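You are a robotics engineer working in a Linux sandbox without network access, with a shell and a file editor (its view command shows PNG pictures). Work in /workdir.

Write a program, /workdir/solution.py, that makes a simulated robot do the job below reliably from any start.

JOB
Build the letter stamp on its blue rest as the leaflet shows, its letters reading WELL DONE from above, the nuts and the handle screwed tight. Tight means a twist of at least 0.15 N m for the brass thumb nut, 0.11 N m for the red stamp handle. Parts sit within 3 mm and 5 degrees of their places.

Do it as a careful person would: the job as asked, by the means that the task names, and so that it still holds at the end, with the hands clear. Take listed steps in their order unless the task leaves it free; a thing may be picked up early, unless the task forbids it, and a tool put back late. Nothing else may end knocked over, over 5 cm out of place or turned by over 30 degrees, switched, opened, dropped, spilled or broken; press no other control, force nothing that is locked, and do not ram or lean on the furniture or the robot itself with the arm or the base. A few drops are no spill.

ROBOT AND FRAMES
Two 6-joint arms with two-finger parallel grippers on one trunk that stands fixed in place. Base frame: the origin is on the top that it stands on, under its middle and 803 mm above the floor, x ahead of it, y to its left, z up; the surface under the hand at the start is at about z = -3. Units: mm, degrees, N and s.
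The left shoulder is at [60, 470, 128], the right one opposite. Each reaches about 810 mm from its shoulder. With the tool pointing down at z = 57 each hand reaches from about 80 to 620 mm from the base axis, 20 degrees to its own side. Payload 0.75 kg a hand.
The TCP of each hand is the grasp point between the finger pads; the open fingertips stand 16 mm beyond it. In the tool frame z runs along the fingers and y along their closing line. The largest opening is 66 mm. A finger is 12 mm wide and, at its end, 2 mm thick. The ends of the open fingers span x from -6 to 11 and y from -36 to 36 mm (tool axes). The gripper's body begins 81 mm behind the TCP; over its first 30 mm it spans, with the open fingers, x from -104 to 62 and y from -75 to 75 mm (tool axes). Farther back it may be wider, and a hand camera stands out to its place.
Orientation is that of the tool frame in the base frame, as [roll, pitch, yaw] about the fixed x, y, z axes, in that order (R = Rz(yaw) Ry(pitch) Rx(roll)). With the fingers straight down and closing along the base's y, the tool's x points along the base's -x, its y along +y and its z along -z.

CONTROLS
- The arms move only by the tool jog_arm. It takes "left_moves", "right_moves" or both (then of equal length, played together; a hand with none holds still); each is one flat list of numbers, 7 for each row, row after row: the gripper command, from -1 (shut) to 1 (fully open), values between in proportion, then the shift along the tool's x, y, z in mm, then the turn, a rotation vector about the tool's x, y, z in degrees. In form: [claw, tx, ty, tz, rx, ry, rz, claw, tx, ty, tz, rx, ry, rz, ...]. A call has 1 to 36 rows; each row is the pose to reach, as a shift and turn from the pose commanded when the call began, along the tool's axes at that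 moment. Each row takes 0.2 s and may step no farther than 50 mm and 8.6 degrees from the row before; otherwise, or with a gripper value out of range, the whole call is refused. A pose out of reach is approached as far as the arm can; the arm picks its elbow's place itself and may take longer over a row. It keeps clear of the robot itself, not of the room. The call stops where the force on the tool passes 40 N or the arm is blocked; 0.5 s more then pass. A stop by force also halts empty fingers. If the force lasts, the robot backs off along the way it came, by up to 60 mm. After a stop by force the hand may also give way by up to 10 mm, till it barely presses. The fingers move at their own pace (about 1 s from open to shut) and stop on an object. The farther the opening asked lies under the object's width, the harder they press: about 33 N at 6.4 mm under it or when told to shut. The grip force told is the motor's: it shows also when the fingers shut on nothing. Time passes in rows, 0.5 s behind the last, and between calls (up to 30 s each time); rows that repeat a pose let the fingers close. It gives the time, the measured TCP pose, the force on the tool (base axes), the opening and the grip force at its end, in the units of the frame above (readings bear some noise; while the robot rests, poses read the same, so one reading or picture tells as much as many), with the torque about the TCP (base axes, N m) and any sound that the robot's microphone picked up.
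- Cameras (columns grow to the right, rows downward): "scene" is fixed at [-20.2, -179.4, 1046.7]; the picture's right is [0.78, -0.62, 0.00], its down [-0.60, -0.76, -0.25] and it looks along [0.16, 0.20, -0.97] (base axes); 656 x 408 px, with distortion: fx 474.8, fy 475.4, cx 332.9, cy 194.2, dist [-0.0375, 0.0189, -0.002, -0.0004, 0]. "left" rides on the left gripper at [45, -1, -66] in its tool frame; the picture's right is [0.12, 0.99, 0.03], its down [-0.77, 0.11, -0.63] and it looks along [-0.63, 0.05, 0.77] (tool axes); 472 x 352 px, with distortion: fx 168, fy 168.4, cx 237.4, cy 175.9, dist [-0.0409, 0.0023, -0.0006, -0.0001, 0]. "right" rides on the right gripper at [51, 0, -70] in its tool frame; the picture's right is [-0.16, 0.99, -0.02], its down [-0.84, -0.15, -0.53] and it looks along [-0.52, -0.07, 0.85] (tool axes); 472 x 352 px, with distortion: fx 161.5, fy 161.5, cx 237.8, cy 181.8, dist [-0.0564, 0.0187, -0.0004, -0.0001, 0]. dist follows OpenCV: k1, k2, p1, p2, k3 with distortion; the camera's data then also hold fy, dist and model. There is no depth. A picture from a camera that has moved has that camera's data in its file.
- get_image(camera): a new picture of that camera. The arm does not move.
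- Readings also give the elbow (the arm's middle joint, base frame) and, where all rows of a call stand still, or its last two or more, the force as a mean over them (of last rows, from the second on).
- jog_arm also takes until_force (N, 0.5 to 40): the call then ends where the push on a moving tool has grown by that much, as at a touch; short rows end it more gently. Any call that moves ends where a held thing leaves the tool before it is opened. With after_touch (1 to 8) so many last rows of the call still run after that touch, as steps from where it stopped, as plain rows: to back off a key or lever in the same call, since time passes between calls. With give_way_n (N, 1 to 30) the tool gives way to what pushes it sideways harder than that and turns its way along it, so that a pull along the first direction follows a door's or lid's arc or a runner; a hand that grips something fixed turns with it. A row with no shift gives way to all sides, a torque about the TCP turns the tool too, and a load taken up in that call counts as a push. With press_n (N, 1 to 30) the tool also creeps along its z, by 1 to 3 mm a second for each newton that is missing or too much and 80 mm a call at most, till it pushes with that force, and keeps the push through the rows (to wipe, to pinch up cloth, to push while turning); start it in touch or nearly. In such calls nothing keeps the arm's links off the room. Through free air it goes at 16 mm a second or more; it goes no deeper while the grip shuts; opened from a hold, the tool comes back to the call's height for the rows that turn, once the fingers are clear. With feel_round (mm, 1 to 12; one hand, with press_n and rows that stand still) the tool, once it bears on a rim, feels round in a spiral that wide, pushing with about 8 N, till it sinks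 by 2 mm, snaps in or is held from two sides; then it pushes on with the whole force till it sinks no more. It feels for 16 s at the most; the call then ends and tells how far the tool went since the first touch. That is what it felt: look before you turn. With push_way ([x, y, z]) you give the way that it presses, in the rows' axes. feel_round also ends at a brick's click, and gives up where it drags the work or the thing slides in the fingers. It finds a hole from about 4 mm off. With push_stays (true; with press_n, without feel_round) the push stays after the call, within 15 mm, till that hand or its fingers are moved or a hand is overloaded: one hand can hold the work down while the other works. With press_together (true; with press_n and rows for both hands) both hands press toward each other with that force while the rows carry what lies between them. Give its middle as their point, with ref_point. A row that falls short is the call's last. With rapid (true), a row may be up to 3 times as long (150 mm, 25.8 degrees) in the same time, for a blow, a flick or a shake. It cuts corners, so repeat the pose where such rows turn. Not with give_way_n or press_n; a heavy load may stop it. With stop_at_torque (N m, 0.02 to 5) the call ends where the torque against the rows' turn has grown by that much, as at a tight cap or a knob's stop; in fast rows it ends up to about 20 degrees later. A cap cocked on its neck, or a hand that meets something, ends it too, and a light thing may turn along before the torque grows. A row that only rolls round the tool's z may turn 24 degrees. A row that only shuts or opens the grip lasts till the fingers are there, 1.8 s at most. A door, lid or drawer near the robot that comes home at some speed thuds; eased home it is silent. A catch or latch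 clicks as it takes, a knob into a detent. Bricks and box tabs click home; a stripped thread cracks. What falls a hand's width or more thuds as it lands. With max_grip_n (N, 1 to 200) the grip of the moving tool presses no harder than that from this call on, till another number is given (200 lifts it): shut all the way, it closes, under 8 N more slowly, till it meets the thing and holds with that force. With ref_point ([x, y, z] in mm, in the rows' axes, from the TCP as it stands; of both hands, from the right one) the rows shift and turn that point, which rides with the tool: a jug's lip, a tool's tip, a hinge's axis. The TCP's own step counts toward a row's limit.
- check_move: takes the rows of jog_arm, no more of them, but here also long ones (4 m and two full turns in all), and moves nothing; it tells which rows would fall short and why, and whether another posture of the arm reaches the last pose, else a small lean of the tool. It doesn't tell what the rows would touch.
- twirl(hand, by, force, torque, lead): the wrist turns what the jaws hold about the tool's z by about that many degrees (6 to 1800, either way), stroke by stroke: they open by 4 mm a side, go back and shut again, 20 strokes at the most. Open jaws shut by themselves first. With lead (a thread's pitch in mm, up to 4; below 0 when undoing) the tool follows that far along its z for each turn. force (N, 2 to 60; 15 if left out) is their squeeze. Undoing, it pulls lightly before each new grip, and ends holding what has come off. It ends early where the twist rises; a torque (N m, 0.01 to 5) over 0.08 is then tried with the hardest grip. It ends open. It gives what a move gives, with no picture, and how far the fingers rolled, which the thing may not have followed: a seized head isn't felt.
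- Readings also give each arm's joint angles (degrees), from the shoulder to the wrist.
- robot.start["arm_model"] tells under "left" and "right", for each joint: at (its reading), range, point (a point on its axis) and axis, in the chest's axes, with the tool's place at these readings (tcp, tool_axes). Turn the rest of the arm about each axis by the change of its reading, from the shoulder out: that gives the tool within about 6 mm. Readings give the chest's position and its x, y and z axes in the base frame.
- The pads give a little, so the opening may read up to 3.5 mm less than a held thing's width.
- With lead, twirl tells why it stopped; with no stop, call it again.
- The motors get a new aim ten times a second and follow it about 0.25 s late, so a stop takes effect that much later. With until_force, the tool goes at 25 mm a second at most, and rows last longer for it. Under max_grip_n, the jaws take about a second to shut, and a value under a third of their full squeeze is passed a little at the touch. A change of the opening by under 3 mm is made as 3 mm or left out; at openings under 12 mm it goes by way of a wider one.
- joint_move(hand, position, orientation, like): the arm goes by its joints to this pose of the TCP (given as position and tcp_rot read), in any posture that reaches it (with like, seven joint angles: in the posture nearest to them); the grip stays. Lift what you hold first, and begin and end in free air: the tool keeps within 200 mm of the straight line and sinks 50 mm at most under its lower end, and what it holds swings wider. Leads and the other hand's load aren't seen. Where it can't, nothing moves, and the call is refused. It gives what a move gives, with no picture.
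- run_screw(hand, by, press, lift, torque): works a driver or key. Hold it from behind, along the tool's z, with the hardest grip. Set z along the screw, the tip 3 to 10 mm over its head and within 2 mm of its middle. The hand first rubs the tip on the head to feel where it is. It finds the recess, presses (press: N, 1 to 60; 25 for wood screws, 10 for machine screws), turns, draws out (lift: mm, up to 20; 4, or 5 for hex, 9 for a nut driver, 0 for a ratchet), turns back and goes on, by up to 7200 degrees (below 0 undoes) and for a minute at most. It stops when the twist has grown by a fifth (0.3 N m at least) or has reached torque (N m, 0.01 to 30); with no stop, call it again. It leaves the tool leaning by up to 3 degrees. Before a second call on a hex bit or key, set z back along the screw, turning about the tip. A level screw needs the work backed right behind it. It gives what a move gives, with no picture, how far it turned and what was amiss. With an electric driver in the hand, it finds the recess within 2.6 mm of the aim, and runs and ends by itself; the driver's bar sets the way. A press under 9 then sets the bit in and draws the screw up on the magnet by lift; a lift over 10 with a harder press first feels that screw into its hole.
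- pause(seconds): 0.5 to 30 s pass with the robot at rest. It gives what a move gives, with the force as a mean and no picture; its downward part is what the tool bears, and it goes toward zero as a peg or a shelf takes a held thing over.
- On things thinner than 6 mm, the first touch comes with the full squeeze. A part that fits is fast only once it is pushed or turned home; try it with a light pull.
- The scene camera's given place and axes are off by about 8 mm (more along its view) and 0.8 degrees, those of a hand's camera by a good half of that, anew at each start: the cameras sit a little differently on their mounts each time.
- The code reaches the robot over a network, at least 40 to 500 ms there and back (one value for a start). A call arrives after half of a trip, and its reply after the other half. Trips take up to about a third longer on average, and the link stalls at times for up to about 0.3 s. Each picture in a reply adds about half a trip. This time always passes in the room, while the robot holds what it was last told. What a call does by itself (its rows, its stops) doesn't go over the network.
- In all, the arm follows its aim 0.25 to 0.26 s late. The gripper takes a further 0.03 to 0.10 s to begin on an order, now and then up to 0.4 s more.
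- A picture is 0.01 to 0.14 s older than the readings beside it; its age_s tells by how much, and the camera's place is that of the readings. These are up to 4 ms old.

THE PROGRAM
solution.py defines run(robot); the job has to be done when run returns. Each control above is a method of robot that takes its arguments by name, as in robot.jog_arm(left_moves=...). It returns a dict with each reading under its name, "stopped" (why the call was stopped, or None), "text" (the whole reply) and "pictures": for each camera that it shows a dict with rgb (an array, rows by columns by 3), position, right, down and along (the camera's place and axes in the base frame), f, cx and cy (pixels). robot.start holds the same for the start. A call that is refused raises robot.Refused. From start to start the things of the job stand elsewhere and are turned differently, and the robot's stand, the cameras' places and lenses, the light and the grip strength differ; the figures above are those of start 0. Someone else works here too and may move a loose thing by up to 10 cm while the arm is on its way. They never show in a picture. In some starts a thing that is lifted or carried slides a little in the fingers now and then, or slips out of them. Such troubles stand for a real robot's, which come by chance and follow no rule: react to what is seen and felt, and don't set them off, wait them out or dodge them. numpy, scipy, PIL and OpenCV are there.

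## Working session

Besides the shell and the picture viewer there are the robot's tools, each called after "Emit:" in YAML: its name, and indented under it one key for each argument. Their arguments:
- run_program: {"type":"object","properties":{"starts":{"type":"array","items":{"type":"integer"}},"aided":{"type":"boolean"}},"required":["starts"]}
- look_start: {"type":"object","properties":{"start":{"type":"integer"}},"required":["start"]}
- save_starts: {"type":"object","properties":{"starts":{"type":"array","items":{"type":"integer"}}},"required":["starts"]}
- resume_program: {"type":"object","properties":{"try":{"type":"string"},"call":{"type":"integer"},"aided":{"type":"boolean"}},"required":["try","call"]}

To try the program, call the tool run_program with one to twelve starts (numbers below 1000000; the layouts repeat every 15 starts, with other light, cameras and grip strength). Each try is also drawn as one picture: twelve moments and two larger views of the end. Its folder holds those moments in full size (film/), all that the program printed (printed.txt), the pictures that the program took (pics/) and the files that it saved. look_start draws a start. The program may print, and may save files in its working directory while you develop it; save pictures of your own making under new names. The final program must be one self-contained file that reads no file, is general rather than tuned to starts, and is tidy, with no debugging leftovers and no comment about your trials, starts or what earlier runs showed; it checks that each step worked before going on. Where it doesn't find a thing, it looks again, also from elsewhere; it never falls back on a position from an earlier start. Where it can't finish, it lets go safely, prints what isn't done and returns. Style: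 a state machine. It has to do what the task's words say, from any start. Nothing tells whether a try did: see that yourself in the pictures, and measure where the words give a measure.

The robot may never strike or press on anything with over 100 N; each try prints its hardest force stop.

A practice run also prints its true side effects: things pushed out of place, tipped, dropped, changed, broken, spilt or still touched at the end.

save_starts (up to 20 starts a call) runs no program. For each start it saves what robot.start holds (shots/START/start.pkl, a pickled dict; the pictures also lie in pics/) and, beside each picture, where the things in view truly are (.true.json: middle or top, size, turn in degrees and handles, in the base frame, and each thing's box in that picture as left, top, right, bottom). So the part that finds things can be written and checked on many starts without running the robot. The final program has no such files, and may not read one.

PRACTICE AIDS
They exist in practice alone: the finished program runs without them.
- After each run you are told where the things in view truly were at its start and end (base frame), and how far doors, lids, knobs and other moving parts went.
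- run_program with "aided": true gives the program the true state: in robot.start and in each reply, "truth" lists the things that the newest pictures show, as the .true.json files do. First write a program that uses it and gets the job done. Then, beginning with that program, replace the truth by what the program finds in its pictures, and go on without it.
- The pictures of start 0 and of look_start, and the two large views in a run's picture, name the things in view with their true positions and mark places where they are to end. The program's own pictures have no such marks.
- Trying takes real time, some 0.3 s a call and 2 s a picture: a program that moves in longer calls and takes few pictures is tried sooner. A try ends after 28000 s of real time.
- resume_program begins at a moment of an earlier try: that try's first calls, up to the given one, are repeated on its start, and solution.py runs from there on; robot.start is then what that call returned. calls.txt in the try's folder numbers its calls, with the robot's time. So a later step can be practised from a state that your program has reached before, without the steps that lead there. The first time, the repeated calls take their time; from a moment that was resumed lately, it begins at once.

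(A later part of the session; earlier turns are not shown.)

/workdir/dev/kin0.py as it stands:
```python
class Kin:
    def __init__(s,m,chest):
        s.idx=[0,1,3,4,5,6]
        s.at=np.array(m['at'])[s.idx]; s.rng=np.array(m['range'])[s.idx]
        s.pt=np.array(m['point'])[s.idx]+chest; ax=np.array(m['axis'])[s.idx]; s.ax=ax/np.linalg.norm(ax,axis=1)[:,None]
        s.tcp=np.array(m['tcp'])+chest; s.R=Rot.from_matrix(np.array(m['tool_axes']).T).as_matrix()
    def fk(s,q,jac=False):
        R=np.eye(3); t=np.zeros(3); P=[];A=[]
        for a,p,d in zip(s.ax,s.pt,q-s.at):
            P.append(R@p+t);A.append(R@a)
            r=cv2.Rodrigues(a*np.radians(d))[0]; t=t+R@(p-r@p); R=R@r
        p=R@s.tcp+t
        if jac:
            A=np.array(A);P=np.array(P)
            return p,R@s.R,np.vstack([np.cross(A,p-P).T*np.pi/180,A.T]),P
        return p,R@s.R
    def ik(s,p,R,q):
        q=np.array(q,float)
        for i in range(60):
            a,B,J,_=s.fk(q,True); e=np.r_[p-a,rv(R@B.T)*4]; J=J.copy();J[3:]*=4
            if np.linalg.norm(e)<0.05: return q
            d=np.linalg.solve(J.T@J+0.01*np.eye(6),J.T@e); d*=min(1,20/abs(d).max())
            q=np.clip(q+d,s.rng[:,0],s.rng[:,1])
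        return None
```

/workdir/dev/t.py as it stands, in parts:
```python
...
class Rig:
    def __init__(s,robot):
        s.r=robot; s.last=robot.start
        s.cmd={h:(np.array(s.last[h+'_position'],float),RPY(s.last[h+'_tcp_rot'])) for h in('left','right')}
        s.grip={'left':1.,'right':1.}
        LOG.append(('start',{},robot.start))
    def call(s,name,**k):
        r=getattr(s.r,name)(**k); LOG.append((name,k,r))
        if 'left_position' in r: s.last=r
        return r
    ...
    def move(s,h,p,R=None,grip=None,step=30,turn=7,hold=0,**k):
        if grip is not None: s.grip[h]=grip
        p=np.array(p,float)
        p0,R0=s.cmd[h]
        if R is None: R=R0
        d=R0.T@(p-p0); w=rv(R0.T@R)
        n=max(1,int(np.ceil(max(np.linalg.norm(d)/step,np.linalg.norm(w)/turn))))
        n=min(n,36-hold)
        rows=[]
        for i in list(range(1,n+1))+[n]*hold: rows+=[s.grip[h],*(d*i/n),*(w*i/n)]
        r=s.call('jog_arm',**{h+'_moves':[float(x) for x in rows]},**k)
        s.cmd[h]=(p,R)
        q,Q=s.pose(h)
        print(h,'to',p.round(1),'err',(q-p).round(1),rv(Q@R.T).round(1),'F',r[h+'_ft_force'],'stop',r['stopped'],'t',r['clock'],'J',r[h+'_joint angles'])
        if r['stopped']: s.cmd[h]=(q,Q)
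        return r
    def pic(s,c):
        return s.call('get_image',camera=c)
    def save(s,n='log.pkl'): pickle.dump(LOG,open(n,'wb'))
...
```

View /workdir/v/a.png

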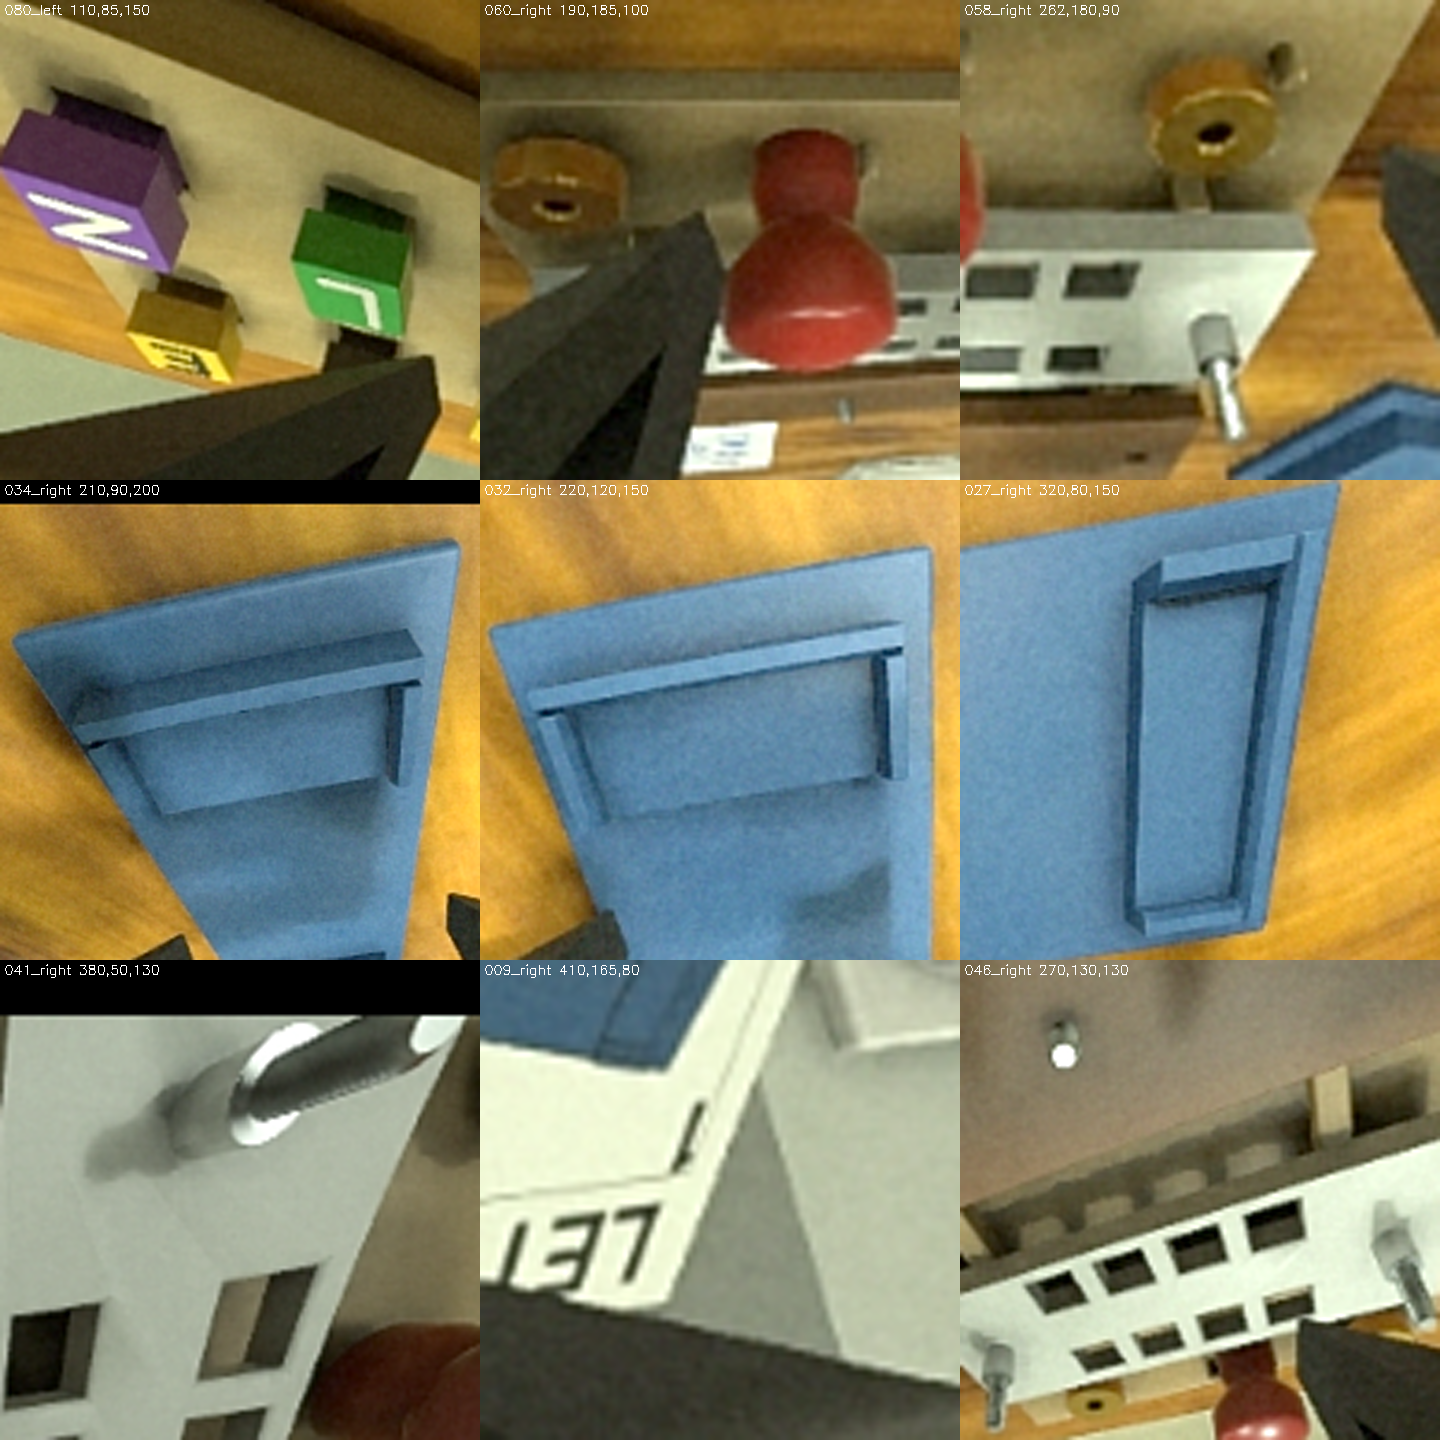

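```bash
cd /workdir; mkdir -p src; cat > src/a_geom.py <<'E'
import itertools

import cv2
import numpy as np
from scipy import ndimage, optimize
from scipy.spatial.transform import Rotation


# ---------------------------------------------------------------- geometry

def turn(vector):
    """Rotation matrix of a rotation vector in degrees."""
    return cv2.Rodrigues(np.radians(np.asarray(vector, float)))[0]


def turn_of(matrix):
    return Rotation.from_matrix(matrix[:3, :3]).as_rotvec(degrees=True)


def pose(place=(0, 0, 0), rotation=None):
    matrix = np.eye(4)
    matrix[:3, 3] = place
    if rotation is not None:
        matrix[:3, :3] = rotation
    return matrix


def flat(x=0.0, y=0.0, z=0.0, yaw=0.0):
    return pose((x, y, z), turn((0, 0, yaw)))


def nudge(six):
    """The pose for a shift (mm) and a rotation vector (degrees)."""
    return pose(six[:3], turn(six[3:6]))


def six_of(matrix):
    return np.r_[matrix[:3, 3], turn_of(matrix)]


def inv(matrix):
    return pose(-matrix[:3, :3].T @ matrix[:3, 3], matrix[:3, :3].T)


def apply(matrix, points):
    return np.asarray(points, float) @ matrix[:3, :3].T + matrix[:3, 3]


def yaw_of(matrix):
    return np.degrees(np.arctan2(matrix[1, 0], matrix[0, 0]))


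def tilt_of(matrix):
    return np.degrees(np.arccos(np.clip(matrix[2, 2], -1, 1)))


def wrap(angle, period=360.0):
    return (angle + period / 2) % period - period / 2


def norm(vector):
    return np.linalg.norm(vector, axis=-1)


def unit(vector):
    return vector / np.maximum(norm(vector), 1e-9)[..., None]


class Picture:
    """One camera image with its lens; points are given in the camera's axes."""

    def __init__(self, data):
        self.rgb = np.asarray(data["rgb"], np.float32)
        self.height, self.width = self.rgb.shape[:2]
        self.focal = np.array([data["f"], data.get("fy", data["f"])], float)
        self.centre = np.array([data["cx"], data["cy"]], float)
        self.dist = np.array(data.get("dist", np.zeros(5)), float)
        axes = np.array([data["right"], data["down"], data["along"]], float).T
        self.told = pose(data["position"], Rotation.from_matrix(axes).as_matrix())

    def project(self, points):
        depth = np.maximum(points[..., 2], 1.0)
        x, y = points[..., 0] / depth, points[..., 1] / depth
        k1, k2, p1, p2, k3 = self.dist
        r2 = np.minimum(x * x + y * y, 4.5)
        gain = 1 + r2 * (k1 + r2 * (k2 + r2 * k3))
        u = x * gain + 2 * p1 * x * y + p2 * (r2 + 2 * x * x)
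        v = y * gain + p1 * (r2 + 2 * y * y) + 2 * p2 * x * y
        return np.stack([u, v], -1) * self.focal + self.centre

    def rays(self, pixels):
        lens = np.array([[self.focal[0], 0, self.centre[0]], [0, self.focal[1], self.centre[1]], [0, 0, 1]])
        stop = (cv2.TERM_CRITERIA_COUNT, 30, 0)
        pixels = np.asarray(pixels, float).reshape(-1, 1, 2)
        flat_rays = cv2.undistortPointsIter(pixels, lens, self.dist, None, None, stop)[:, 0]
        return np.c_[flat_rays, np.ones(len(flat_rays))]

    def inside(self, pixels, margin=2):
        return ((pixels >= margin) & (pixels <= np.array([self.width, self.height]) - 1 - margin)).all(-1)

    def sample(self, pixels, image=None):
        """Values of the image at a two-dimensional array of pixels."""
        image = self.rgb if image is None else image
        spots = np.clip(pixels, -5, 2000).astype(np.float32)
        return cv2.remap(image, spots, None, cv2.INTER_CUBIC, borderMode=cv2.BORDER_REPLICATE)


# ------------------------------------------------------------------ shapes

ANY = (0.0, 0.0, 0.0)


def rectangle(length, width, x=0.0, y=0.0):
    return np.array([[1, -1], [1, 1], [-1, 1], [-1, -1]]) * [length / 2, width / 2] + [x, y]


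def polygon(diameter, x=0.0, y=0.0, sides=16):
    angles = np.arange(sides) * 2 * np.pi / sides
    return np.c_[np.cos(angles), np.sin(angles)] * diameter / 2 / np.cos(np.pi / sides) + [x, y]


class Shape:
    """Points along a rigid thing's edges, and the convex solids that can hide them.

    An edge point has a direction, the normals of its two faces, and a tint: the mix of
    colours that falls off across its outline (ANY where that is not known).
    """

    def __init__(self, spacing=3.0):
        self.spacing = spacing
        self.rows, self.solids, self.balls = [], [], []

    def edge(self, start, end, face, other, tint, outline_only=False):
        count = max(1, int(norm(end - start) / self.spacing + 0.37))
        for share in (np.arange(count) + 0.8) / (count + 0.6):
            self.rows.append(np.r_[start + share * (end - start), unit(end - start), face, other, tint, outline_only])

    def prism(self, corners, low, high, tint=ANY, foot=True, creases=True, edges=True):
        up = np.array([0.0, 0, 1])
        sides = np.roll(corners, -1, 0) - corners
        normals = unit(np.c_[sides[:, 1], -sides[:, 0], np.zeros(len(sides))])
        for i, (a, b) in enumerate(zip(corners, np.roll(corners, -1, 0)) if edges else ()):
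            self.edge(np.r_[a, high], np.r_[b, high], up, normals[i], tint, not creases)
            self.edge(np.r_[a, low], np.r_[a, high], normals[i - 1], normals[i], tint, not creases or len(corners) > 4)
            if foot:
                self.edge(np.r_[a, low], np.r_[b, low], normals[i], -up, tint, not creases)
        limits = np.r_[(normals[:, :2] * corners).sum(1), high, -low]
        self.solids.append((np.vstack([normals, up, -up]), limits))

    def hole(self, corners, high, tint=ANY):
        for a, b in zip(corners, np.roll(corners, -1, 0)):
            wall = unit(np.array([a[1] - b[1], b[0] - a[0], 0]))
            self.edge(np.r_[b, high], np.r_[a, high], np.array([0.0, 0, 1]), wall, tint)

    def ball(self, height, radii, tint=ANY):
        self.balls.append((np.array([0.0, 0, height]), np.array(radii, float), tint))

    def done(self):
        self.rows = np.array(self.rows)
        return self

    def seen_from(self, eye):
        """Edge points, their directions and tints, and which of them face the eye.

        Each direction is signed so that the thing lies to its left, seen from the eye.
        """
        points, along, face, other, tint = (self.rows[:, i:i + 3] for i in range(0, 15, 3))
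        sight = eye - points
        first, second = (sight * face).sum(1) > 0, (sight * other).sum(1) > 0
        facing = np.where(self.rows[:, 15] > 0, first ^ second, first | second)
        along = along * np.where(first, 1, -1)[:, None]
        plain = first & second & ((face[:, 2] < 0.9) | (tint.sum(1) < 0.9))
        tint = tint * ~plain[:, None]
        for middle, radii, ball_tint in self.balls:
            view = (eye - middle) / radii
            across = unit(np.cross(view, [0.3, 1, 0.1]))
            angles = np.linspace(0, 2 * np.pi, 48, endpoint=False)[:, None]
            ring = np.cos(angles) * across + np.sin(angles) * np.cross(unit(view), across)
            rim = view / (view @ view) + ring * np.sqrt(max(1 - 1 / (view @ view), 0))
            points = np.vstack([points, middle + rim * radii])
            along = np.vstack([along, unit(np.cross(view, ring) * radii)])
            tint = np.vstack([tint, np.tile(ball_tint, (48, 1))])
            facing = np.r_[facing, np.ones(48, bool)]
        return points, along, tint, facing

    def hides(self, eye, points, grown=-0.1):
        """Which of the points lie behind this shape, grown by so much, seen from the eye."""
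        sight = eye - points
        hidden = np.zeros(len(points), bool)
        for normals, limits in self.solids:
            speed = sight @ normals.T + 1e-9
            reach = (limits + grown - points @ normals.T) / speed
            enter = np.where(speed < 0, reach, 0).max(1)
            leave = np.where(speed > 0, reach, 1).min(1)
            hidden |= np.maximum(enter, 0) < leave
        for middle, radii, _ in self.balls:
            start, way = (points - middle) / (radii + grown), sight / (radii + grown)
            share = np.clip(-(start * way).sum(1) / (way * way).sum(1), 0, 1)
            hidden |= norm(start + share[:, None] * way) < 1
        return hidden
E
cat > dev/fit0.py <<'E'
# development: multi-view measurement of the parts
exec(open('/workdir/src/a_geom.py').read())
import pickle
np.set_printoptions(suppress=True,precision=2,linewidth=200)
WHITE=(0.1,0.3,0.9); BLUE=(-0.8,-0.1,0.6); RED=(0.45,-0.9,0); 
D0=dict(fl=141,fw=54.3,ft=7.8,pitch=18.8,row=29,hole=14,sx=56,sd=5.8,shd=10,shh=10,sh=36.8,
 rl=173,rw=83,rt=5,lz=16,wz=21,lx=52,wx=71.5,wy=28,wt=3.5,
 pl=141,pw=52.8,pt=7.8,ph=7,pd=5.8,psh=15.8,
 bw=16.8,bh=24.4,bhh=10,bs=13,nd=21.5,nh=12.2,nhole=7,hr=15.5,hz=28,hv=13,hn=18,
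 ll=190,lw=90,lt=17,lpx=37.6,lpy=47,tl=150,tw=180,tt=8)
def frame(d):
    s=Shape(); s.prism(rectangle(d['fl'],d['fw']),0,d['ft'],WHITE,foot=d.get('feet',True))
    for i in range(4):
        for j in(-.5,.5): s.hole(rectangle(d['hole'],d['hole'],(i-1.5)*d['pitch'],j*d['row']),d['ft'],WHITE)
    for x in(-d['sx'],d['sx']):
        s.prism(polygon(d['shd'],x,sides=12),d['ft'],d['ft']+d['shh'],foot=False); s.prism(polygon(d['sd'],x,sides=12),d['ft']+d['shh'],d['sh'],foot=False)
    return s.done()
def rest(d):
    s=Shape(); s.prism(rectangle(d['rl'],d['rw']),0,d['rt'],BLUE)
    for g in(-1,1):
        s.prism(rectangle(d['wx']-d['lx'],2*d['wy'],g*(d['wx']+d['lx'])/2),d['rt'],d['lz'])
        s.prism(rectangle(d['wt'],2*(d['wy']+d['wt']),g*(d['wx']+d['wt']/2)),d['rt'],d['wz'])
        for e in(-1,1): s.prism(rectangle(d['wx']-d['lx']-.7,d['wt'],g*(d['wx']+d['lx']-.7)/2,e*(d['wy']+d['wt']/2)),d['rt'],d['wz'])
    return s.done()
def plate(d):
    s=Shape(); s.prism(rectangle(d['pl'],d['pw']),0,d['pt'])
    for x in(-d['sx'],d['sx']): s.hole(polygon(d['ph'],x,sides=12),d['pt'],(.6,.6,.5))
    s.prism(polygon(d['pd'],sides=12),d['pt'],d['psh'],foot=False)
    return s.done()
def block(d):
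    s=Shape(); z=d['bh']-d['bhh']; s.prism(rectangle(d['bw'],d['bw']),z,d['bh']); s.prism(rectangle(d['bs'],d['bs']),0,z); return s.done()
def nut(d):
    s=Shape(); s.prism(polygon(d['nd'],sides=10),0,d['nh']); s.hole(polygon(d['nhole'],sides=10),d['nh'],(.7,.7,0)); return s.done()
def handle(d):
    s=Shape(); s.prism(polygon(d['hn']),0,d['hz'],RED); s.ball(d['hz'],(d['hr'],d['hr'],d['hv']),RED); return s.done()
def board(d):
    s=Shape(6); s.prism(rectangle(d['ll'],d['lw']),0,d['lt']); return s.done()
def tray(d):
    s=Shape(6); s.prism(rectangle(d['tl'],d['tw']),0,d['tt']); return s.done()
def edge_points(pic,cam,bodies,mask):
    out=[]
    for i,(sh,T) in enumerate(bodies):
        C=inv(cam)@T; eye=inv(C)[:3,3]
        P,A,tint,ok=sh.seen_from(eye)
        Q=apply(C,P); uv=pic.project(Q); ok=ok&(Q[:,2]>20)&pic.inside(uv,3)&(norm(Q)<330)
        idx=np.flatnonzero(ok); u=uv[idx].round().astype(int); idx=idx[~mask[u[:,1],u[:,0]]]
        for j,(s2,T2) in enumerate(bodies):
            if len(idx): 
                M=inv(T2)@cam; idx=idx[~s2.hides(M[:3,3],apply(M,Q[idx]))]
        t=unit(pic.project(Q[idx]+0.2*A[idx]@C[:3,:3].T)-uv[idx])
        out.append((np.full(len(idx),i),idx,Q[idx],uv[idx],np.c_[-t[:,1],t[:,0]],tint[idx]))
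    return [np.concatenate(x) for x in zip(*out)]
def profiles(pic,uv,n,tint,R):
    o=np.arange(-R-.5,R+.51,.5); t=np.c_[n[:,1],-n[:,0]]
    v=sum(pic.sample(uv[:,None]+o[None,:,None]*n[:,None]+k*t[:,None]) for k in(-1.2,0,1.2))/3
    g=v[:,:-2]-v[:,2:]
    S=np.where((abs(tint).sum(1)>0)[:,None],np.maximum((g*tint[:,None]).sum(2),0),norm(g)*.7)
    return o[1:-1],S
def jac(pic,Q,n):
    J=[];uv=pic.project(Q)
    for k in range(6):
        d=np.zeros(6);d[k]=.01
        J.append(((pic.project(apply(inv(nudge(d)),Q))-uv)*n).sum(1)/.01)
    return np.array(J).T
def peaks(o,S,pred,sig):
    pk=(S[:,1:-1]>=S[:,:-2])&(S[:,1:-1]>S[:,2:])&(S[:,1:-1]>2.5)
    pos=o[1:-1]+.25*(S[:,:-2]-S[:,2:])/np.minimum(S[:,:-2]-2*S[:,1:-1]+S[:,2:],-1e-6)
    sc=pk*np.sqrt(S[:,1:-1])*np.exp(-.5*np.minimum(((pos-pred[:,None])/sig)**2,50)); k=sc.argmax(1); r=np.arange(len(k))
    return np.where(pk[r,k],pos[r,k],99),S[r,k+1]*pk[r,k]
def fit_cam(pic,cam,bodies,mask,R=22,spread=(4,4,4,3,3,3),piv=None):
    rng=np.random.default_rng(0)
    for R,f in((R,1),(6,.25),(3,0)):
        b,idx,Q,uv,n,tint=edge_points(pic,cam,bodies,mask)
        if len(b)<30: return None
        o,S=profiles(pic,uv,n,tint,R); J=jac(pic,Q,n); d=np.zeros(6)
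        if f:
            E=S/(S+6); 
            cov=np.diag(np.array(spread,float)**2)*f*f
            A=np.eye(6); c=np.array([0,0,120.]); A[:3,3:]=np.array([np.cross(c,e) for e in np.eye(3)]).T*np.pi/180
            cov=A@cov@A.T
            for blur in(6,4,3,2,1.5,1):
                X=rng.multivariate_normal(d,cov,3000); EB=ndimage.gaussian_filter1d(ndimage.maximum_filter1d(E,int(blur*f*2+1),axis=1),blur*f+.5,axis=1)
                k=np.clip(np.rint((X@J.T+R)*2).astype(int),0,len(o)-1)
                sc=EB[np.arange(len(b)),k].sum(1); top=X[np.argsort(-sc)[:40]]; d=top.mean(0); cov=np.cov(top.T)*1.5
        for sig in(1.5,1,1,.7,.7):
            m,w=peaks(o,S,J@d,sig); r=m-J@d; w=w/(w+6)*np.maximum(0,1-(r/(2*sig))**2)**2
            d=d+np.linalg.solve(J.T@(J*w[:,None])+1e-3*np.eye(6),J.T@(w*r))
        cam=cam@nudge(d)
    return cam,np.mean(abs(r)<.7),len(b)
def overlay(pic,cam,bodies,mask,z=3):
    im=cv2.resize((255*np.clip(pic.rgb[...,::-1]/200,0,1)**.8).astype(np.uint8),None,fx=z,fy=z,interpolation=cv2.INTER_CUBIC)
    b,idx,Q,uv,n,tint=edge_points(pic,cam,bodies,mask)
    o,S=profiles(pic,uv,n,tint,3); m,w=peaks(o,S,np.zeros(len(b)),1)
    for u,r in zip(uv,m): cv2.circle(im,tuple(int(x) for x in np.rint((u+.5)*z-.5)),1,(0,255,0) if abs(r)<.7 else (255,0,255),-1)
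    return im
def dark_mask(pics):
    m=np.percentile([p.rgb.max(2) for p in pics],80,axis=0)<62
    return cv2.dilate(cv2.morphologyEx(m.astype(np.uint8),cv2.MORPH_CLOSE,np.ones((9,9))),np.ones((7,7)))>0
def tool_of(r,h): return pose(r[h+'_position'],Rotation.from_euler('xyz',r[h+'_tcp_rot'],degrees=True).as_matrix())
def views(path):
    L=pickle.load(open(path,'rb')); last=None; V=[]
    for n,k,r in L:
        if 'left_position' in r: last=r
        if n=='get_image' and k['camera']!='scene':
            h=k['camera']; V.append(dict(h=h,pic=Picture(r['pictures'][h]),tool=tool_of(last,h),q=np.array(last[h+'_joint angles'])[[0,1,3,4,5,6]],w=last[h+'_width']))
    return V
E
cat > dev/m1.py <<'E'
exec(open('/workdir/dev/fit0.py').read())
V=views('runs/004_start0/log.pkl')[14:]+views('runs/005_start0/log.pkl')[10:]
masks={h:dark_mask([v['pic'] for v in V if v['h']==h]) for h in('left','right')}
objs=[('rest',(206,-38,-3,-110)),('frame',(72,-256,14,94.4)),('plate',(150,-249,14,94.4)),('nut',(17,-215,5,-69)),('nut',(17,-316,5,168)),('handle',(16.4,-272,5,0)),('tray',(87,-254,-3,-86)),('board',(101,200,-3,-78))]
objs+=[('block',(x,y,6,a)) for x,y,a in[(139,132,102),(78,195,102),(124,205,102),(116,242,108),(131,168,-75),(93,122,18),(108,279,-168),(62,269,102),(86,159,-78),(70,232,-78)]]
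bodies=[(globals()[n](D0),flat(*p)) for n,p in objs]
for i,v in enumerate(V):
    r=fit_cam(v['pic'],v['pic'].told,bodies,masks[v['h']])
    if r is None: v['cam']=None; continue
    v['cam']=r[0]; mount=inv(v['tool'])@v['pic'].told; T=r[0]@inv(mount)
    print(i,v['h'],'%.2f'%r[1],r[2],'dp',T[:3,3]-v['tool'][:3,3],'rot w',turn_of(T@inv(v['tool'])),'rot tool',turn_of(inv(v['tool'])@T),v['q'].round())
pickle.dump((V,masks,objs),open('dev/m1.pkl','wb'))
cv2.imwrite('v/a.png',np.vstack([np.hstack([overlay(V[i]['pic'],V[i]['cam'],bodies,masks[V[i]['h']],2)[:500] for i in r]) for r in((3,10),(16,27))]))
E
time python3 dev/m1.py
```

```text
0 right 0.76 627 dp [-7.26  6.86 -1.18] rot w [2.85 1.59 0.81] rot tool [-2.86  1.59 -0.8 ] [68. 23. 84.  0. 73. 68.]
1 right 0.65 488 dp [-7.24 -2.14  1.18] rot w [4.43 2.81 0.74] rot tool [-4.17 -3.19 -0.71] [72. 25. 80. -0. 74.  2.]
2 right 0.65 864 dp [-10.44   9.06  -2.51] rot w [ 1.92 -1.08  1.25] rot tool [-1.92 -1.07 -1.25] [ 64. -16. 131.   0.  65.  63.]
3 right 0.61 863 dp [-10.12   9.42  -1.49] rot w [1.82 1.29 0.89] rot tool [-1.82  1.3  -0.87] [ 80. -20. 136.  -0.  64.  80.]
4 right 0.68 768 dp [-13.92   8.99  -3.32] rot w [1.74 0.4  0.57] rot tool [-1.74  0.41 -0.54] [ 96. -23. 138.  -1.  64.  96.]
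5 right 0.63 857 dp [-12.56   3.85  -1.84] rot w [1.45 0.65 1.11] rot tool [-0.66 -1.46 -1.09] [ 87. -19. 136.  -1.  64.  -2.]
6 right 0.63 821 dp [-7.99  3.93 -2.13] rot w [1.24 0.69 1.13] rot tool [ 1.18 -0.81 -1.11] [ 90. -21. 136.  -1.  64. -84.]
7 right 0.69 1055 dp [-5.5   2.89 -3.45] rot w [2.25 0.17 0.85] rot tool [ 2.23 -0.37 -0.84] [  70.  -18.  136.   -0.   61. -105.]
8 right 0.61 995 dp [-3.21  3.34 -4.38] rot w [2.43 0.01 1.09] rot tool [ 2.42 -0.23 -1.09] [  54.   -8.  131.    0.   57. -121.]
9 left 0.81 434 dp [-6.79 -0.32  2.44] rot w [-0.53  3.18  3.79] rot tool [ 0.51  3.16 -3.81] [ 75.  -9. 125.  -0.  64.  75.]
10 right 0.69 565 dp [-6.89  8.28 -1.73] rot w [2.73 0.97 0.9 ] rot tool [-2.24  1.85 -0.89] [65. 25. 89.  0. 66. 85.]
11 right 0.65 386 dp [-11.83   1.13  -0.9 ] rot w [2.13 0.22 0.78] rot tool [-0.95 -1.92 -0.77] [71. 30. 80. -0. 69.  2.]
12 right 0.63 493 dp [-9.11  5.13 -1.39] rot w [2.23 1.69 0.69] rot tool [-2.35 -1.51 -0.71] [71. 21. 98. -0. 62.  1.]
13 right 0.58 491 dp [-9.28  3.86 -0.28] rot w [ 2.56 -0.14  0.44] rot tool [-0.87 -2.45 -0.09] [ 72.   9. 119.  -2.  28.   3.]
14 right 0.57 677 dp [-4.66  3.48 -1.35] rot w [ 2.27 -0.32  0.18] rot tool [ 1.68 -1.21 -0.98] [  57.   16.  106.   30.   57. -100.]
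15 right 0.64 806 dp [-9.3   4.99 -1.7 ] rot w [ 1.39 -0.47  1.16] rot tool [ 0.55 -1.36 -1.15] [ 68. -13. 138.  -0.  54. -26.]
16 right 0.58 944 dp [-2.47  4.01 -2.3 ] rot w [ 0.85 -1.65  0.89] rot tool [ 1.16  0.71 -1.55] [  47.  -12.  142.   31.   55. -113.]
17 right 0.62 914 dp [-3.73  4.25 -3.61] rot w [ 1.71 -1.06  0.79] rot tool [ 1.36  0.73 -1.51] [  53.  -12.  134.   24.   71. -127.]
18 right 0.55 540 dp [-1.75  4.49 -5.04] rot w [1.96 2.44 0.18] rot tool [ 1.24 -2.73 -0.9 ] [  66.  -17.  140.   31.   68. -119.]
19 right 0.61 833 dp [-12.     3.61  -1.88] rot w [1.53 0.69 1.11] rot tool [-0.59 -1.58 -1.09] [ 87. -20. 139.  -0.  60.  -7.]
20 right 0.60 726 dp [-13.46   3.02  -3.55] rot w [1.84 0.4  0.91] rot tool [-0.27 -1.88 -0.89] [ 97. -17. 138.  -1.  59.   4.]
21 right 0.62 932 dp [-13.73   8.24  -2.2 ] rot w [1.49 1.07 0.44] rot tool [-1.77  0.49 -0.42] [ 96. -18. 139.  -1.  59.  76.]
22 right 0.63 807 dp [-14.59   3.97  -5.54] rot w [-0.13  1.92  1.48] rot tool [-1.11  1.86 -1.1 ] [126. -12. 140. -28.  63. 121.]
23 right 0.70 556 dp [-13.92   4.17  -6.35] rot w [-1.18  2.26  0.54] rot tool [-0.04  2.53 -0.63] [139.  -3. 137. -34.  68. 138.]
24 right 0.56 743 dp [-10.98   9.92  -1.88] rot w [1.42 0.54 0.83] rot tool [-1.47  0.44 -0.81] [ 77. -19. 139.  -0.  60.  73.]
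25 left 0.81 407 dp [-7.08 -0.72  3.06] rot w [-0.58  2.75  3.93] rot tool [-0.01  2.88 -3.88] [ 71.  -8. 128.  -0.  61.  83.]
26 left 0.77 372 dp [-6.34  0.57  3.06] rot w [-1.44  2.39  4.17] rot tool [ 0.88  2.59 -4.2 ] [ 71.  -6. 130.  -0.  55.  83.]
27 left 0.72 655 dp [-4.77  0.08  2.72] rot w [-0.45  3.21  4.33] rot tool [ 3.23  0.29 -4.33] [ 81.  -6. 131.  -0.  54.   4.]
28 left 0.85 480 dp [-4.37  2.96  2.01] rot w [-0.89  3.37  3.99] rot tool [ 1.43 -0.13 -5.09] [ 88. -43. 163.  -8.  35.  16.]
29 left 0.75 332 dp [-4.8  -1.44  1.64] rot w [0.08 3.18 3.96] rot tool [ 2.82 -1.48 -3.96] [ 83.   1. 120.  -0.  58. -36.]
30 left 0.76 344 dp [-7.14 -1.12  2.24] rot w [0.02 2.88 3.99] rot tool [ 0.68 -2.83 -3.96] [ 88.  -7. 131.  -1.  57. -79.]
31 left 0.47 612 dp [-7.21  6.78  2.15] rot w [-3.49 -2.99  6.78] rot tool [-7.57  0.91 -3.  ] [  47.    0.  134.   39.   61. -128.]
32 left 0.73 850 dp [-2.37 -1.01  0.32] rot w [-1.69  3.76  3.09] rot tool [ 2.97 -2.85 -3.1 ] [ 74.  34.  70.  -0.  76. -36.]
33 left 0.72 824 dp [-2.28 -0.88  0.78] rot w [-1.72  3.77  3.05] rot tool [ 2.96 -2.89 -3.06] [ 74.  35.  69.  -0.  76. -36.]
34 left 0.73 849 dp [-2.43 -1.09  0.52] rot w [-1.68  3.82  3.08] rot tool [ 3.04 -2.86 -3.08] [ 74.  35.  69.  -0.  76. -36.]
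35 left 0.72 871 dp [-2.1  -1.17  0.14] rot w [-1.57  3.97  3.05] rot tool [ 3.23 -2.81 -3.02] [ 75.  35.  70.  -0.  76. -35.]
36 left 0.71 858 dp [-2.18 -1.3   0.66] rot w [-1.61  3.86  3.09] rot tool [ 3.12 -2.83 -3.05] [ 74.  35.  70.  -0.  76. -36.]
37 left 0.70 867 dp [-2.02 -1.29  0.75] rot w [-1.45  4.17  3.12] rot tool [ 3.49 -2.8  -3.03] [ 74.  34.  72.  -0.  75. -36.]
38 left 0.69 851 dp [-2.05 -1.07  0.41] rot w [-1.63  3.9   3.08] rot tool [ 3.13 -2.85 -3.07] [ 74.  34.  70.  -0.  76. -36.]
39 left 0.72 840 dp [-2.33 -2.17  0.12] rot w [-1.54  4.04  2.93] rot tool [ 3.29 -2.8  -2.93] [ 74.  36.  67.  -0.  77. -36.]
40 left 0.70 862 dp [-2.51 -1.12  0.42] rot w [-1.69  3.8   3.08] rot tool [ 3.06 -2.89 -3.02] [ 74.  36.  69.  -0.  76. -36.]
41 left 0.71 865 dp [-2.42 -1.05  0.61] rot w [-1.71  3.75  3.09] rot tool [ 3.03 -2.91 -2.98] [ 74.  35.  69.  -0.  77. -36.]
42 left 0.72 862 dp [-2.57 -0.98  0.51] rot w [-1.74  3.66  3.12] rot tool [ 2.9  -2.89 -3.07] [ 74.  35.  69.  -0.  76. -36.]
43 left 0.71 868 dp [-2.17 -0.96  0.32] rot w [-1.7   3.77  3.17] rot tool [ 3.   -2.88 -3.14] [ 74.  35.  70.  -0.  75. -36.]
44 left 0.71 876 dp [-2.32 -0.94  0.49] rot w [-1.72  3.8   3.15] rot tool [ 3.05 -2.93 -3.07] [ 74.  35.  70.  -0.  76. -36.]
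real	0m12.678s
user	0m23.634s
sys	0m0.434s
```

View /workdir/v/a.png

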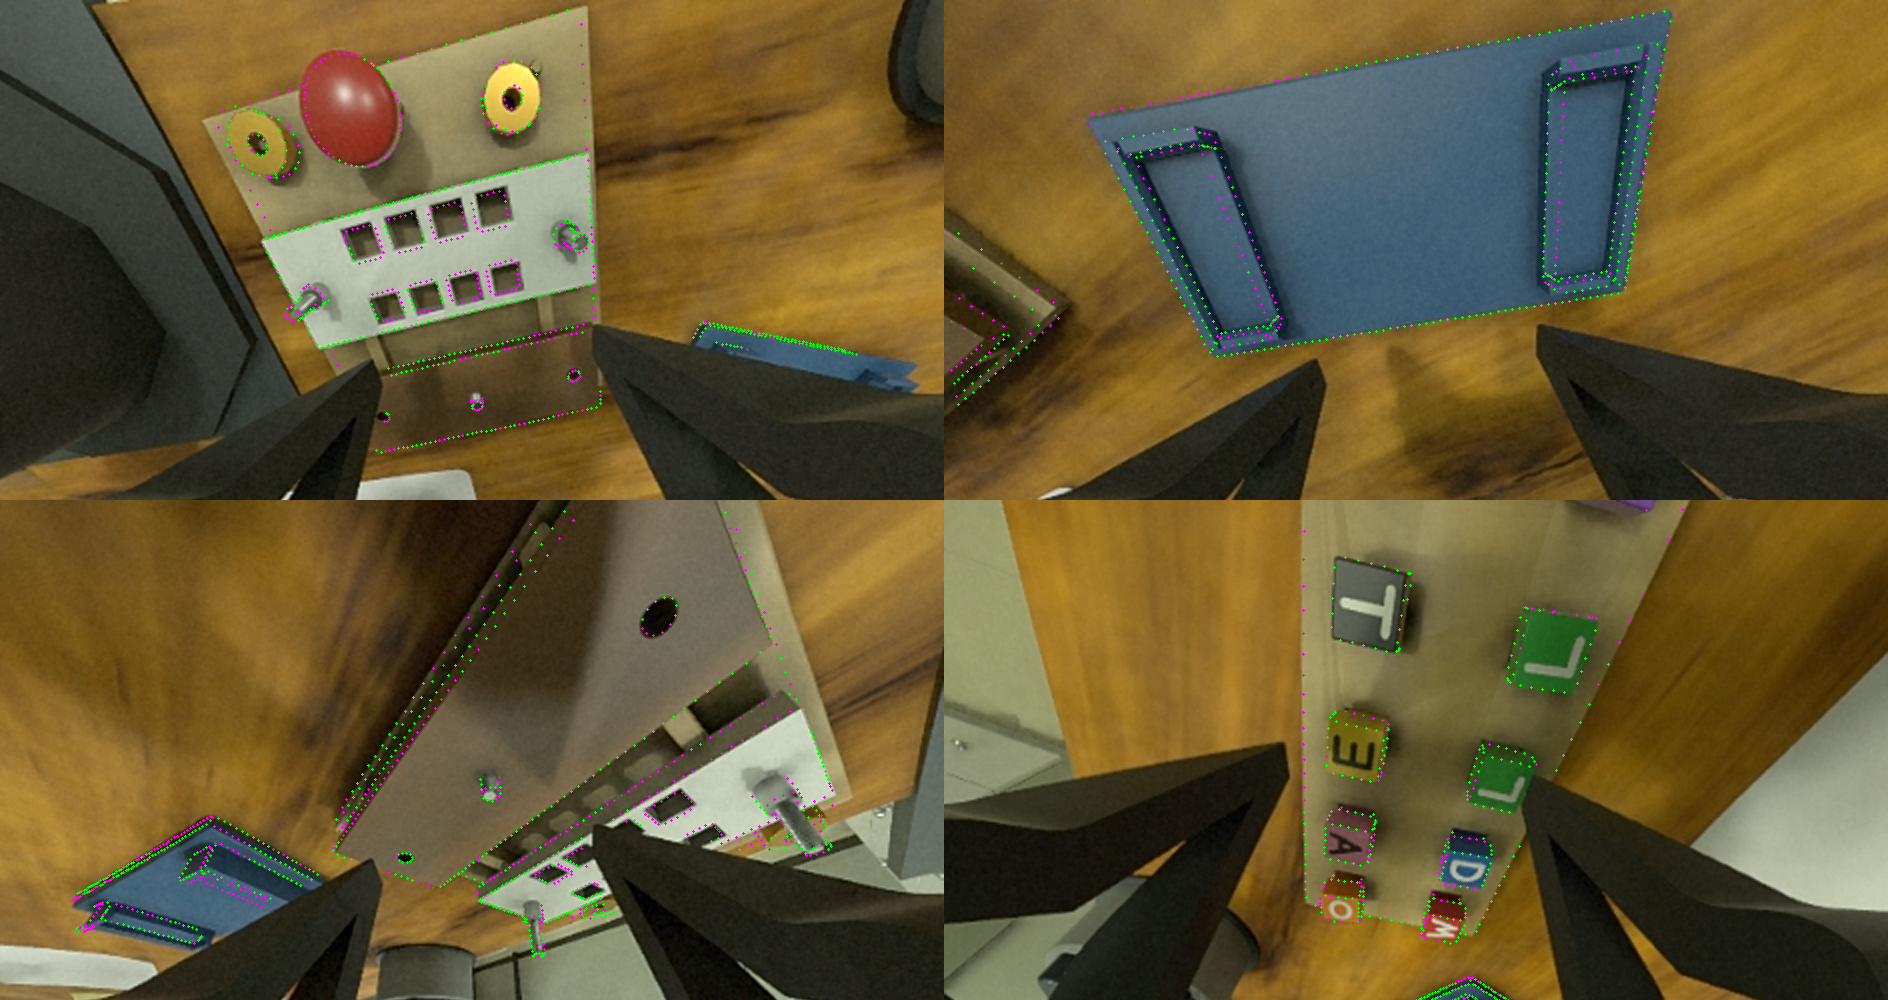

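```bash
cd /workdir; cat > dev/m2.py <<'E'
exec(open('/workdir/dev/fit0.py').read())
V,masks,objs=pickle.load(open('dev/m1.pkl','rb'))
V=V[:33]
D=dict(D0); D.update(row=31,hole=13.5,lx=50,tl=160,lw=88,pitch=18.6)
keys=[k for k in D if k not in('lpx','lpy')]
O=np.array([p for n,p in objs],float); O0=O.copy(); names=[n for n,p in objs]
def build(D): 
    sh={n:globals()[n](D) for n in set(names)}; return sh
v=V[31]; mount=inv(v['tool'])@v['pic'].told; T=v['tool'].copy(); T[:3,:3]=turn([-1,3,4])@T[:3,:3]; T[:3,3]+=[-6,-1,2]; v['cam']=T@mount
sh=build(D); v['cam']=fit_cam(v['pic'],v['cam'],[(sh[n],flat(*p)) for n,p in zip(names,O)],masks['left'],12,(2,2,2,1.5,1.5,1.5))[0]
nk,no,nv=len(keys),len(O),len(V); N=nk+4*no+6*nv
for it,sig in enumerate([2,2,2,1.5,1.5,1.5,1,1,1,1,.7,.7,.7,.5,.5,.5]):
    sh=build(D); bodies=[(sh[n],flat(*p)) for n,p in zip(names,O)]
    alt={}
    for k in keys:
        s2=build({**D,k:D[k]+.002})
        alt[k]={n:s for n,s in s2.items() if s.rows.shape==sh[n].rows.shape and (abs(s.rows-sh[n].rows).max()>0 or n=='handle' and k in('hr','hv'))}
    H=np.zeros((N,N)); g=np.zeros(N); rs=[]
    for vi,v in enumerate(V):
        pic=v['pic']; b,idx,Q,uv,n,tint=edge_points(pic,v['cam'],bodies,masks[v['h']])
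        o,S=profiles(pic,uv,n,tint,5); m,w=peaks(o,S,np.zeros(len(b)),sig)
        w=w/(w+10)*np.maximum(0,1-(m/(2*sig))**2)**2/.3**2
        if sig<1.2:
            d=uv[:,None]-uv[None]; dn=abs((d*n[:,None]).sum(2)); crowd=((dn<2.2)&(dn>.3)&(norm(d)<3.5)&(abs(n@n.T)>.97)).any(1); w=w*np.where(crowd&(abs(tint).sum(1)==0),.03,1)
        w=w*np.where(norm(Q)>230,.1,1)
        J=np.zeros((len(b),N)); J[:,nk+4*no+6*vi:][:,:6]=jac(pic,Q,n)
        for bi in set(b):
            s=b==bi; C=inv(v['cam'])@bodies[bi][1]; P=apply(inv(C),Q[s]); eye=inv(C)[:3,3]
            for k in range(4):
                p=O[bi].copy(); p[k]+=.01; J[s,nk+4*bi+k]=((pic.project(apply(inv(v['cam'])@flat(*p),P))-uv[s])*n[s]).sum(1)/.01
            for ki,k in enumerate(keys):
                if names[bi] in alt[k]: J[s,ki]=((pic.project(apply(C,alt[k][names[bi]].seen_from(eye)[0][idx[s]]))-uv[s])*n[s]).sum(1)/.002
        H+=J.T@(J*w[:,None]); g+=J.T@(w*m); rs.append(m[abs(m)<1])
    for ki,k in enumerate(keys):
        H[ki,ki]+=1
        if k in('fl','rl','bh'): H[ki,ki]+=100; g[ki]+=100*(D0[k]-D[k])
    i=np.arange(nk,nk+4*no); W=np.full(O.shape,30.); W[3:5,3]=.01; H[i,i]+=W.ravel(); g[i]+=(W*(O0-O)).ravel()
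    x=np.linalg.solve(H+1e-4*np.eye(N),g)
    for ki,k in enumerate(keys): D[k]+=x[ki]
    O+=x[nk:nk+4*no].reshape(-1,4)
    for vi,v in enumerate(V): v['cam']=v['cam']@nudge(x[nk+4*no+6*vi:][:6])
r=np.concatenate(rs); print(len(r),r.std())
print({k:round(float(x),2) for k,x in D.items()}); print(O.T)
pickle.dump((V,masks,names,O,D),open('dev/m2.pkl','wb'))
cv2.imwrite('v/a.png',np.vstack([np.hstack([overlay(V[i]['pic'],V[i]['cam'],bodies,masks[V[i]['h']],3)[y:y+500,x:x+800] for i,x,y in r]) for r in(((3,200,0),(13,300,30)),((22,300,300),(31,0,0)))]))
E
time python3 dev/m2.py
cat > dev/m3.py <<'E'
exec(open('/workdir/dev/fit0.py').read()); exec(open('dev/base0.py').read()); exec(open('dev/kin0.py').read())
V,masks,names,O,D=pickle.load(open('dev/m2.pkl','rb'))
st=pickle.load(open('shots/0/start.pkl','rb'))
for h in('right','left'):
  K=Kin(st['arm_model'][h],np.array([0,0,128.])); W=[v for v in V if v['h']==h]
  for v in W: v['qq']=K.ik(v['tool'][:3,3],v['tool'][:3,:3],v['q'])
  for name,use in(('offs',[1]*6+[1]*6+[0]*4+[0]*6),('offs+sag',[1]*16+[0]*6),('all',[1]*22)):
    def f(x,pr=True):
        x=x*use; r=[]
        for v in W:
            p,R,J,P=K.fk(v['qq'],True); A=J[3:].T
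            ms=[(1,(P[1]+P[2])/2,.8),(2,(P[2]+P[4])/2,.7),(4,(P[4]+p)/2,.8)]
            tq=np.array([sum(np.cross(c-P[j],[0,0,-m*9.81e-3])@A[j] for l,c,m in ms if l>=j) for j in(1,2,3,4)])
            q=v['qq']+x[:6]; q[1:5]+=tq*x[12:16]
            T=nudge(x[16:])@pose(*K.fk(q))@nudge(x[6:12])@inv(v['tool'])@v['pic'].told
            r.append(np.r_[T[:3,3]-v['cam'][:3,3],3*turn_of(T@inv(v['cam']))])
        return np.r_[np.ravel(r),x*.1] if pr else np.array(r)/[1,1,1,3,3,3]
    s=optimize.least_squares(f,np.zeros(22),loss='soft_l1',f_scale=.5); r=f(s.x,False)
    print(h,name,s.x,'rms',r.std(0))
  print(r.T)
E
python3 dev/m3.py
```

```text
20235 0.3265243182842157
{'fl': 141.08, 'fw': 54.55, 'ft': 9.08, 'pitch': 19.62, 'row': 31.85, 'hole': 13.73, 'sx': 56.24, 'sd': 5.41, 'shd': 9.1, 'shh': 10.71, 'sh': 35.66, 'rl': 172.72, 'rw': 82.19, 'rt': 5.05, 'lz': 12.22, 'wz': 18.36, 'lx': 49.16, 'wx': 72.49, 'wy': 29.16, 'wt': 3.18, 'pl': 140.48, 'pw': 52.24, 'pt': 8.04, 'ph': 6.91, 'pd': 3.5, 'psh': 15.67, 'bw': 16.56, 'bh': 23.77, 'bhh': 10.55, 'bs': 12.94, 'nd': 21.12, 'nh': 10.37, 'nhole': 7.1, 'hr': 15.32, 'hz': 32.13, 'hv': 15.27, 'hn': 19.62, 'll': 191.33, 'lw': 89.94, 'lt': 16.59, 'lpx': 37.6, 'lpy': 47.0, 'tl': 158.97, 'tw': 179.74, 'tt': 6.63}
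[[ 206.34   72.09  149.6    17.35   16.53   16.5    86.98  100.64  139.31   77.77  123.79  115.89  131.41   93.36  108.02   62.13   85.64   70.06]
 [ -37.85 -255.42 -249.36 -215.08 -316.18 -272.25 -254.21  200.31  131.83  195.32  205.2   241.85  168.42  122.07  278.56  268.85  158.84  232.11]
 [  -1.38   13.43   13.63    5.6     5.94    4.37   -2.87   -2.64    5.68    5.69    5.77    5.79    5.71    5.82    5.79    5.9     5.93    5.83]
 [-109.77   94.44   94.46  -70.88  173.81   -0.02  -85.52  -78.01  102.05  102.13  102.03  107.79  -74.82   17.94 -168.18  102.1   -77.93  -78.08]]
right offs [ 0.7  -0.47  0.23  1.53 -1.72 -0.44  2.23  3.81  2.54 -0.1   0.09 -0.42  0.    0.    0.    0.    0.    0.    0.    0.    0.    0.  ] rms [1.7  3.42 0.88 0.56 0.41 0.17]
right offs+sag [ 0.65 -0.79 -0.99  1.53 -1.49 -0.47  2.15  4.03  3.25 -0.13  0.06 -0.45  0.04  0.41  0.15  0.38  0.    0.    0.    0.    0.    0.  ] rms [1.62 3.16 0.86 0.6  0.43 0.14]
right all [ 0.77 -0.04 -0.55  0.91 -1.36 -0.74  2.57  2.63  3.8  -0.08  0.12 -0.74 -0.04  0.03  0.22  0.31 -0.14 -0.56  1.1   0.1   0.56 -0.98] rms [1.17 2.17 0.5  0.56 0.37 0.12]
[[-0.2   4.12 -0.2  -0.51  0.23 -0.21  0.14  0.19  0.21 -0.04  2.11  0.13  0.08  3.55  0.16 -0.06 -0.3  -0.5  -0.2  -0.63  0.16 -0.34 -0.14 -0.08]
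 [ 0.67 10.25 -0.22  0.07 -0.3  -0.13  0.02 -0.14  0.09  0.2   2.63  0.58  0.67 -1.98 -0.18 -0.03 -0.   -0.15 -0.15 -0.03 -0.32 -0.11 -0.34 -0.17]
 [-0.12  0.04 -0.15 -0.28  0.13 -0.31 -0.01 -0.12 -0.02 -0.02  0.48  0.53  0.   -2.27  0.11  0.16  0.1   0.17 -0.15 -0.29  0.04  0.11  0.25  0.03]
 [-0.1  -2.63 -0.01 -0.06 -0.    0.02 -0.05  0.03 -0.01  0.08  0.34 -0.13 -0.06  0.81 -0.12 -0.04  0.02  0.   -0.01  0.01 -0.02  0.04  0.11  0.  ]
 [-0.11  1.17 -0.1  -0.12  0.08 -0.07 -0.02  0.01  0.02 -0.02  0.39  0.08  0.04  1.34  0.04 -0.05 -0.11  0.   -0.05 -0.18 -0.03 -0.03  0.06 -0.09]
 [ 0.03  0.34 -0.01  0.02  0.05  0.02  0.01 -0.03  0.05  0.01  0.01 -0.06 -0.13 -0.4  -0.01  0.01 -0.03  0.09 -0.02 -0.01  0.05 -0.05 -0.02  0.05]]
left offs [-1.14 -0.27  0.69  4.15 -0.76  0.34 -0.16  1.6  -3.24  0.01 -0.42 -0.34  0.    0.    0.    0.    0.    0.    0.    0.    0.    0.  ] rms [0.6  0.7  0.86 0.09 0.16 0.15]
left offs+sag [-1.17 -0.67  0.48  4.14 -0.53  0.34 -0.19  1.52 -2.21  0.   -0.44 -0.34  0.07  0.04  0.95  0.6   0.    0.    0.    0.    0.    0.  ] rms [0.56 0.6  0.56 0.16 0.22 0.08]
left all [-0.92  0.49 -0.73  3.91 -0.24  0.41  0.1   1.6  -0.72  0.05 -0.38 -0.41  0.01  0.12  0.28  0.13  0.42  3.33  2.67 -0.3   0.05  0.26] rms [0.29 0.12 0.15 0.11 0.15 0.06]
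[[-0.03 -0.02 -0.11  0.11  0.52 -0.49 -0.35  0.05  0.34]
 [-0.1  -0.2  -0.01  0.16 -0.09 -0.05 -0.02  0.16  0.12]
 [-0.02 -0.3   0.12 -0.03  0.05 -0.08  0.06 -0.11  0.25]
 [ 0.09  0.07  0.03 -0.12 -0.03 -0.01 -0.08 -0.07  0.26]
 [-0.03 -0.06  0.    0.06  0.26 -0.18 -0.07 -0.03  0.32]
 [ 0.04  0.04 -0.01 -0.1  -0.09  0.06  0.03  0.04 -0.05]]
real	0m51.428s
user	1m11.044s
sys	0m0.591s
```

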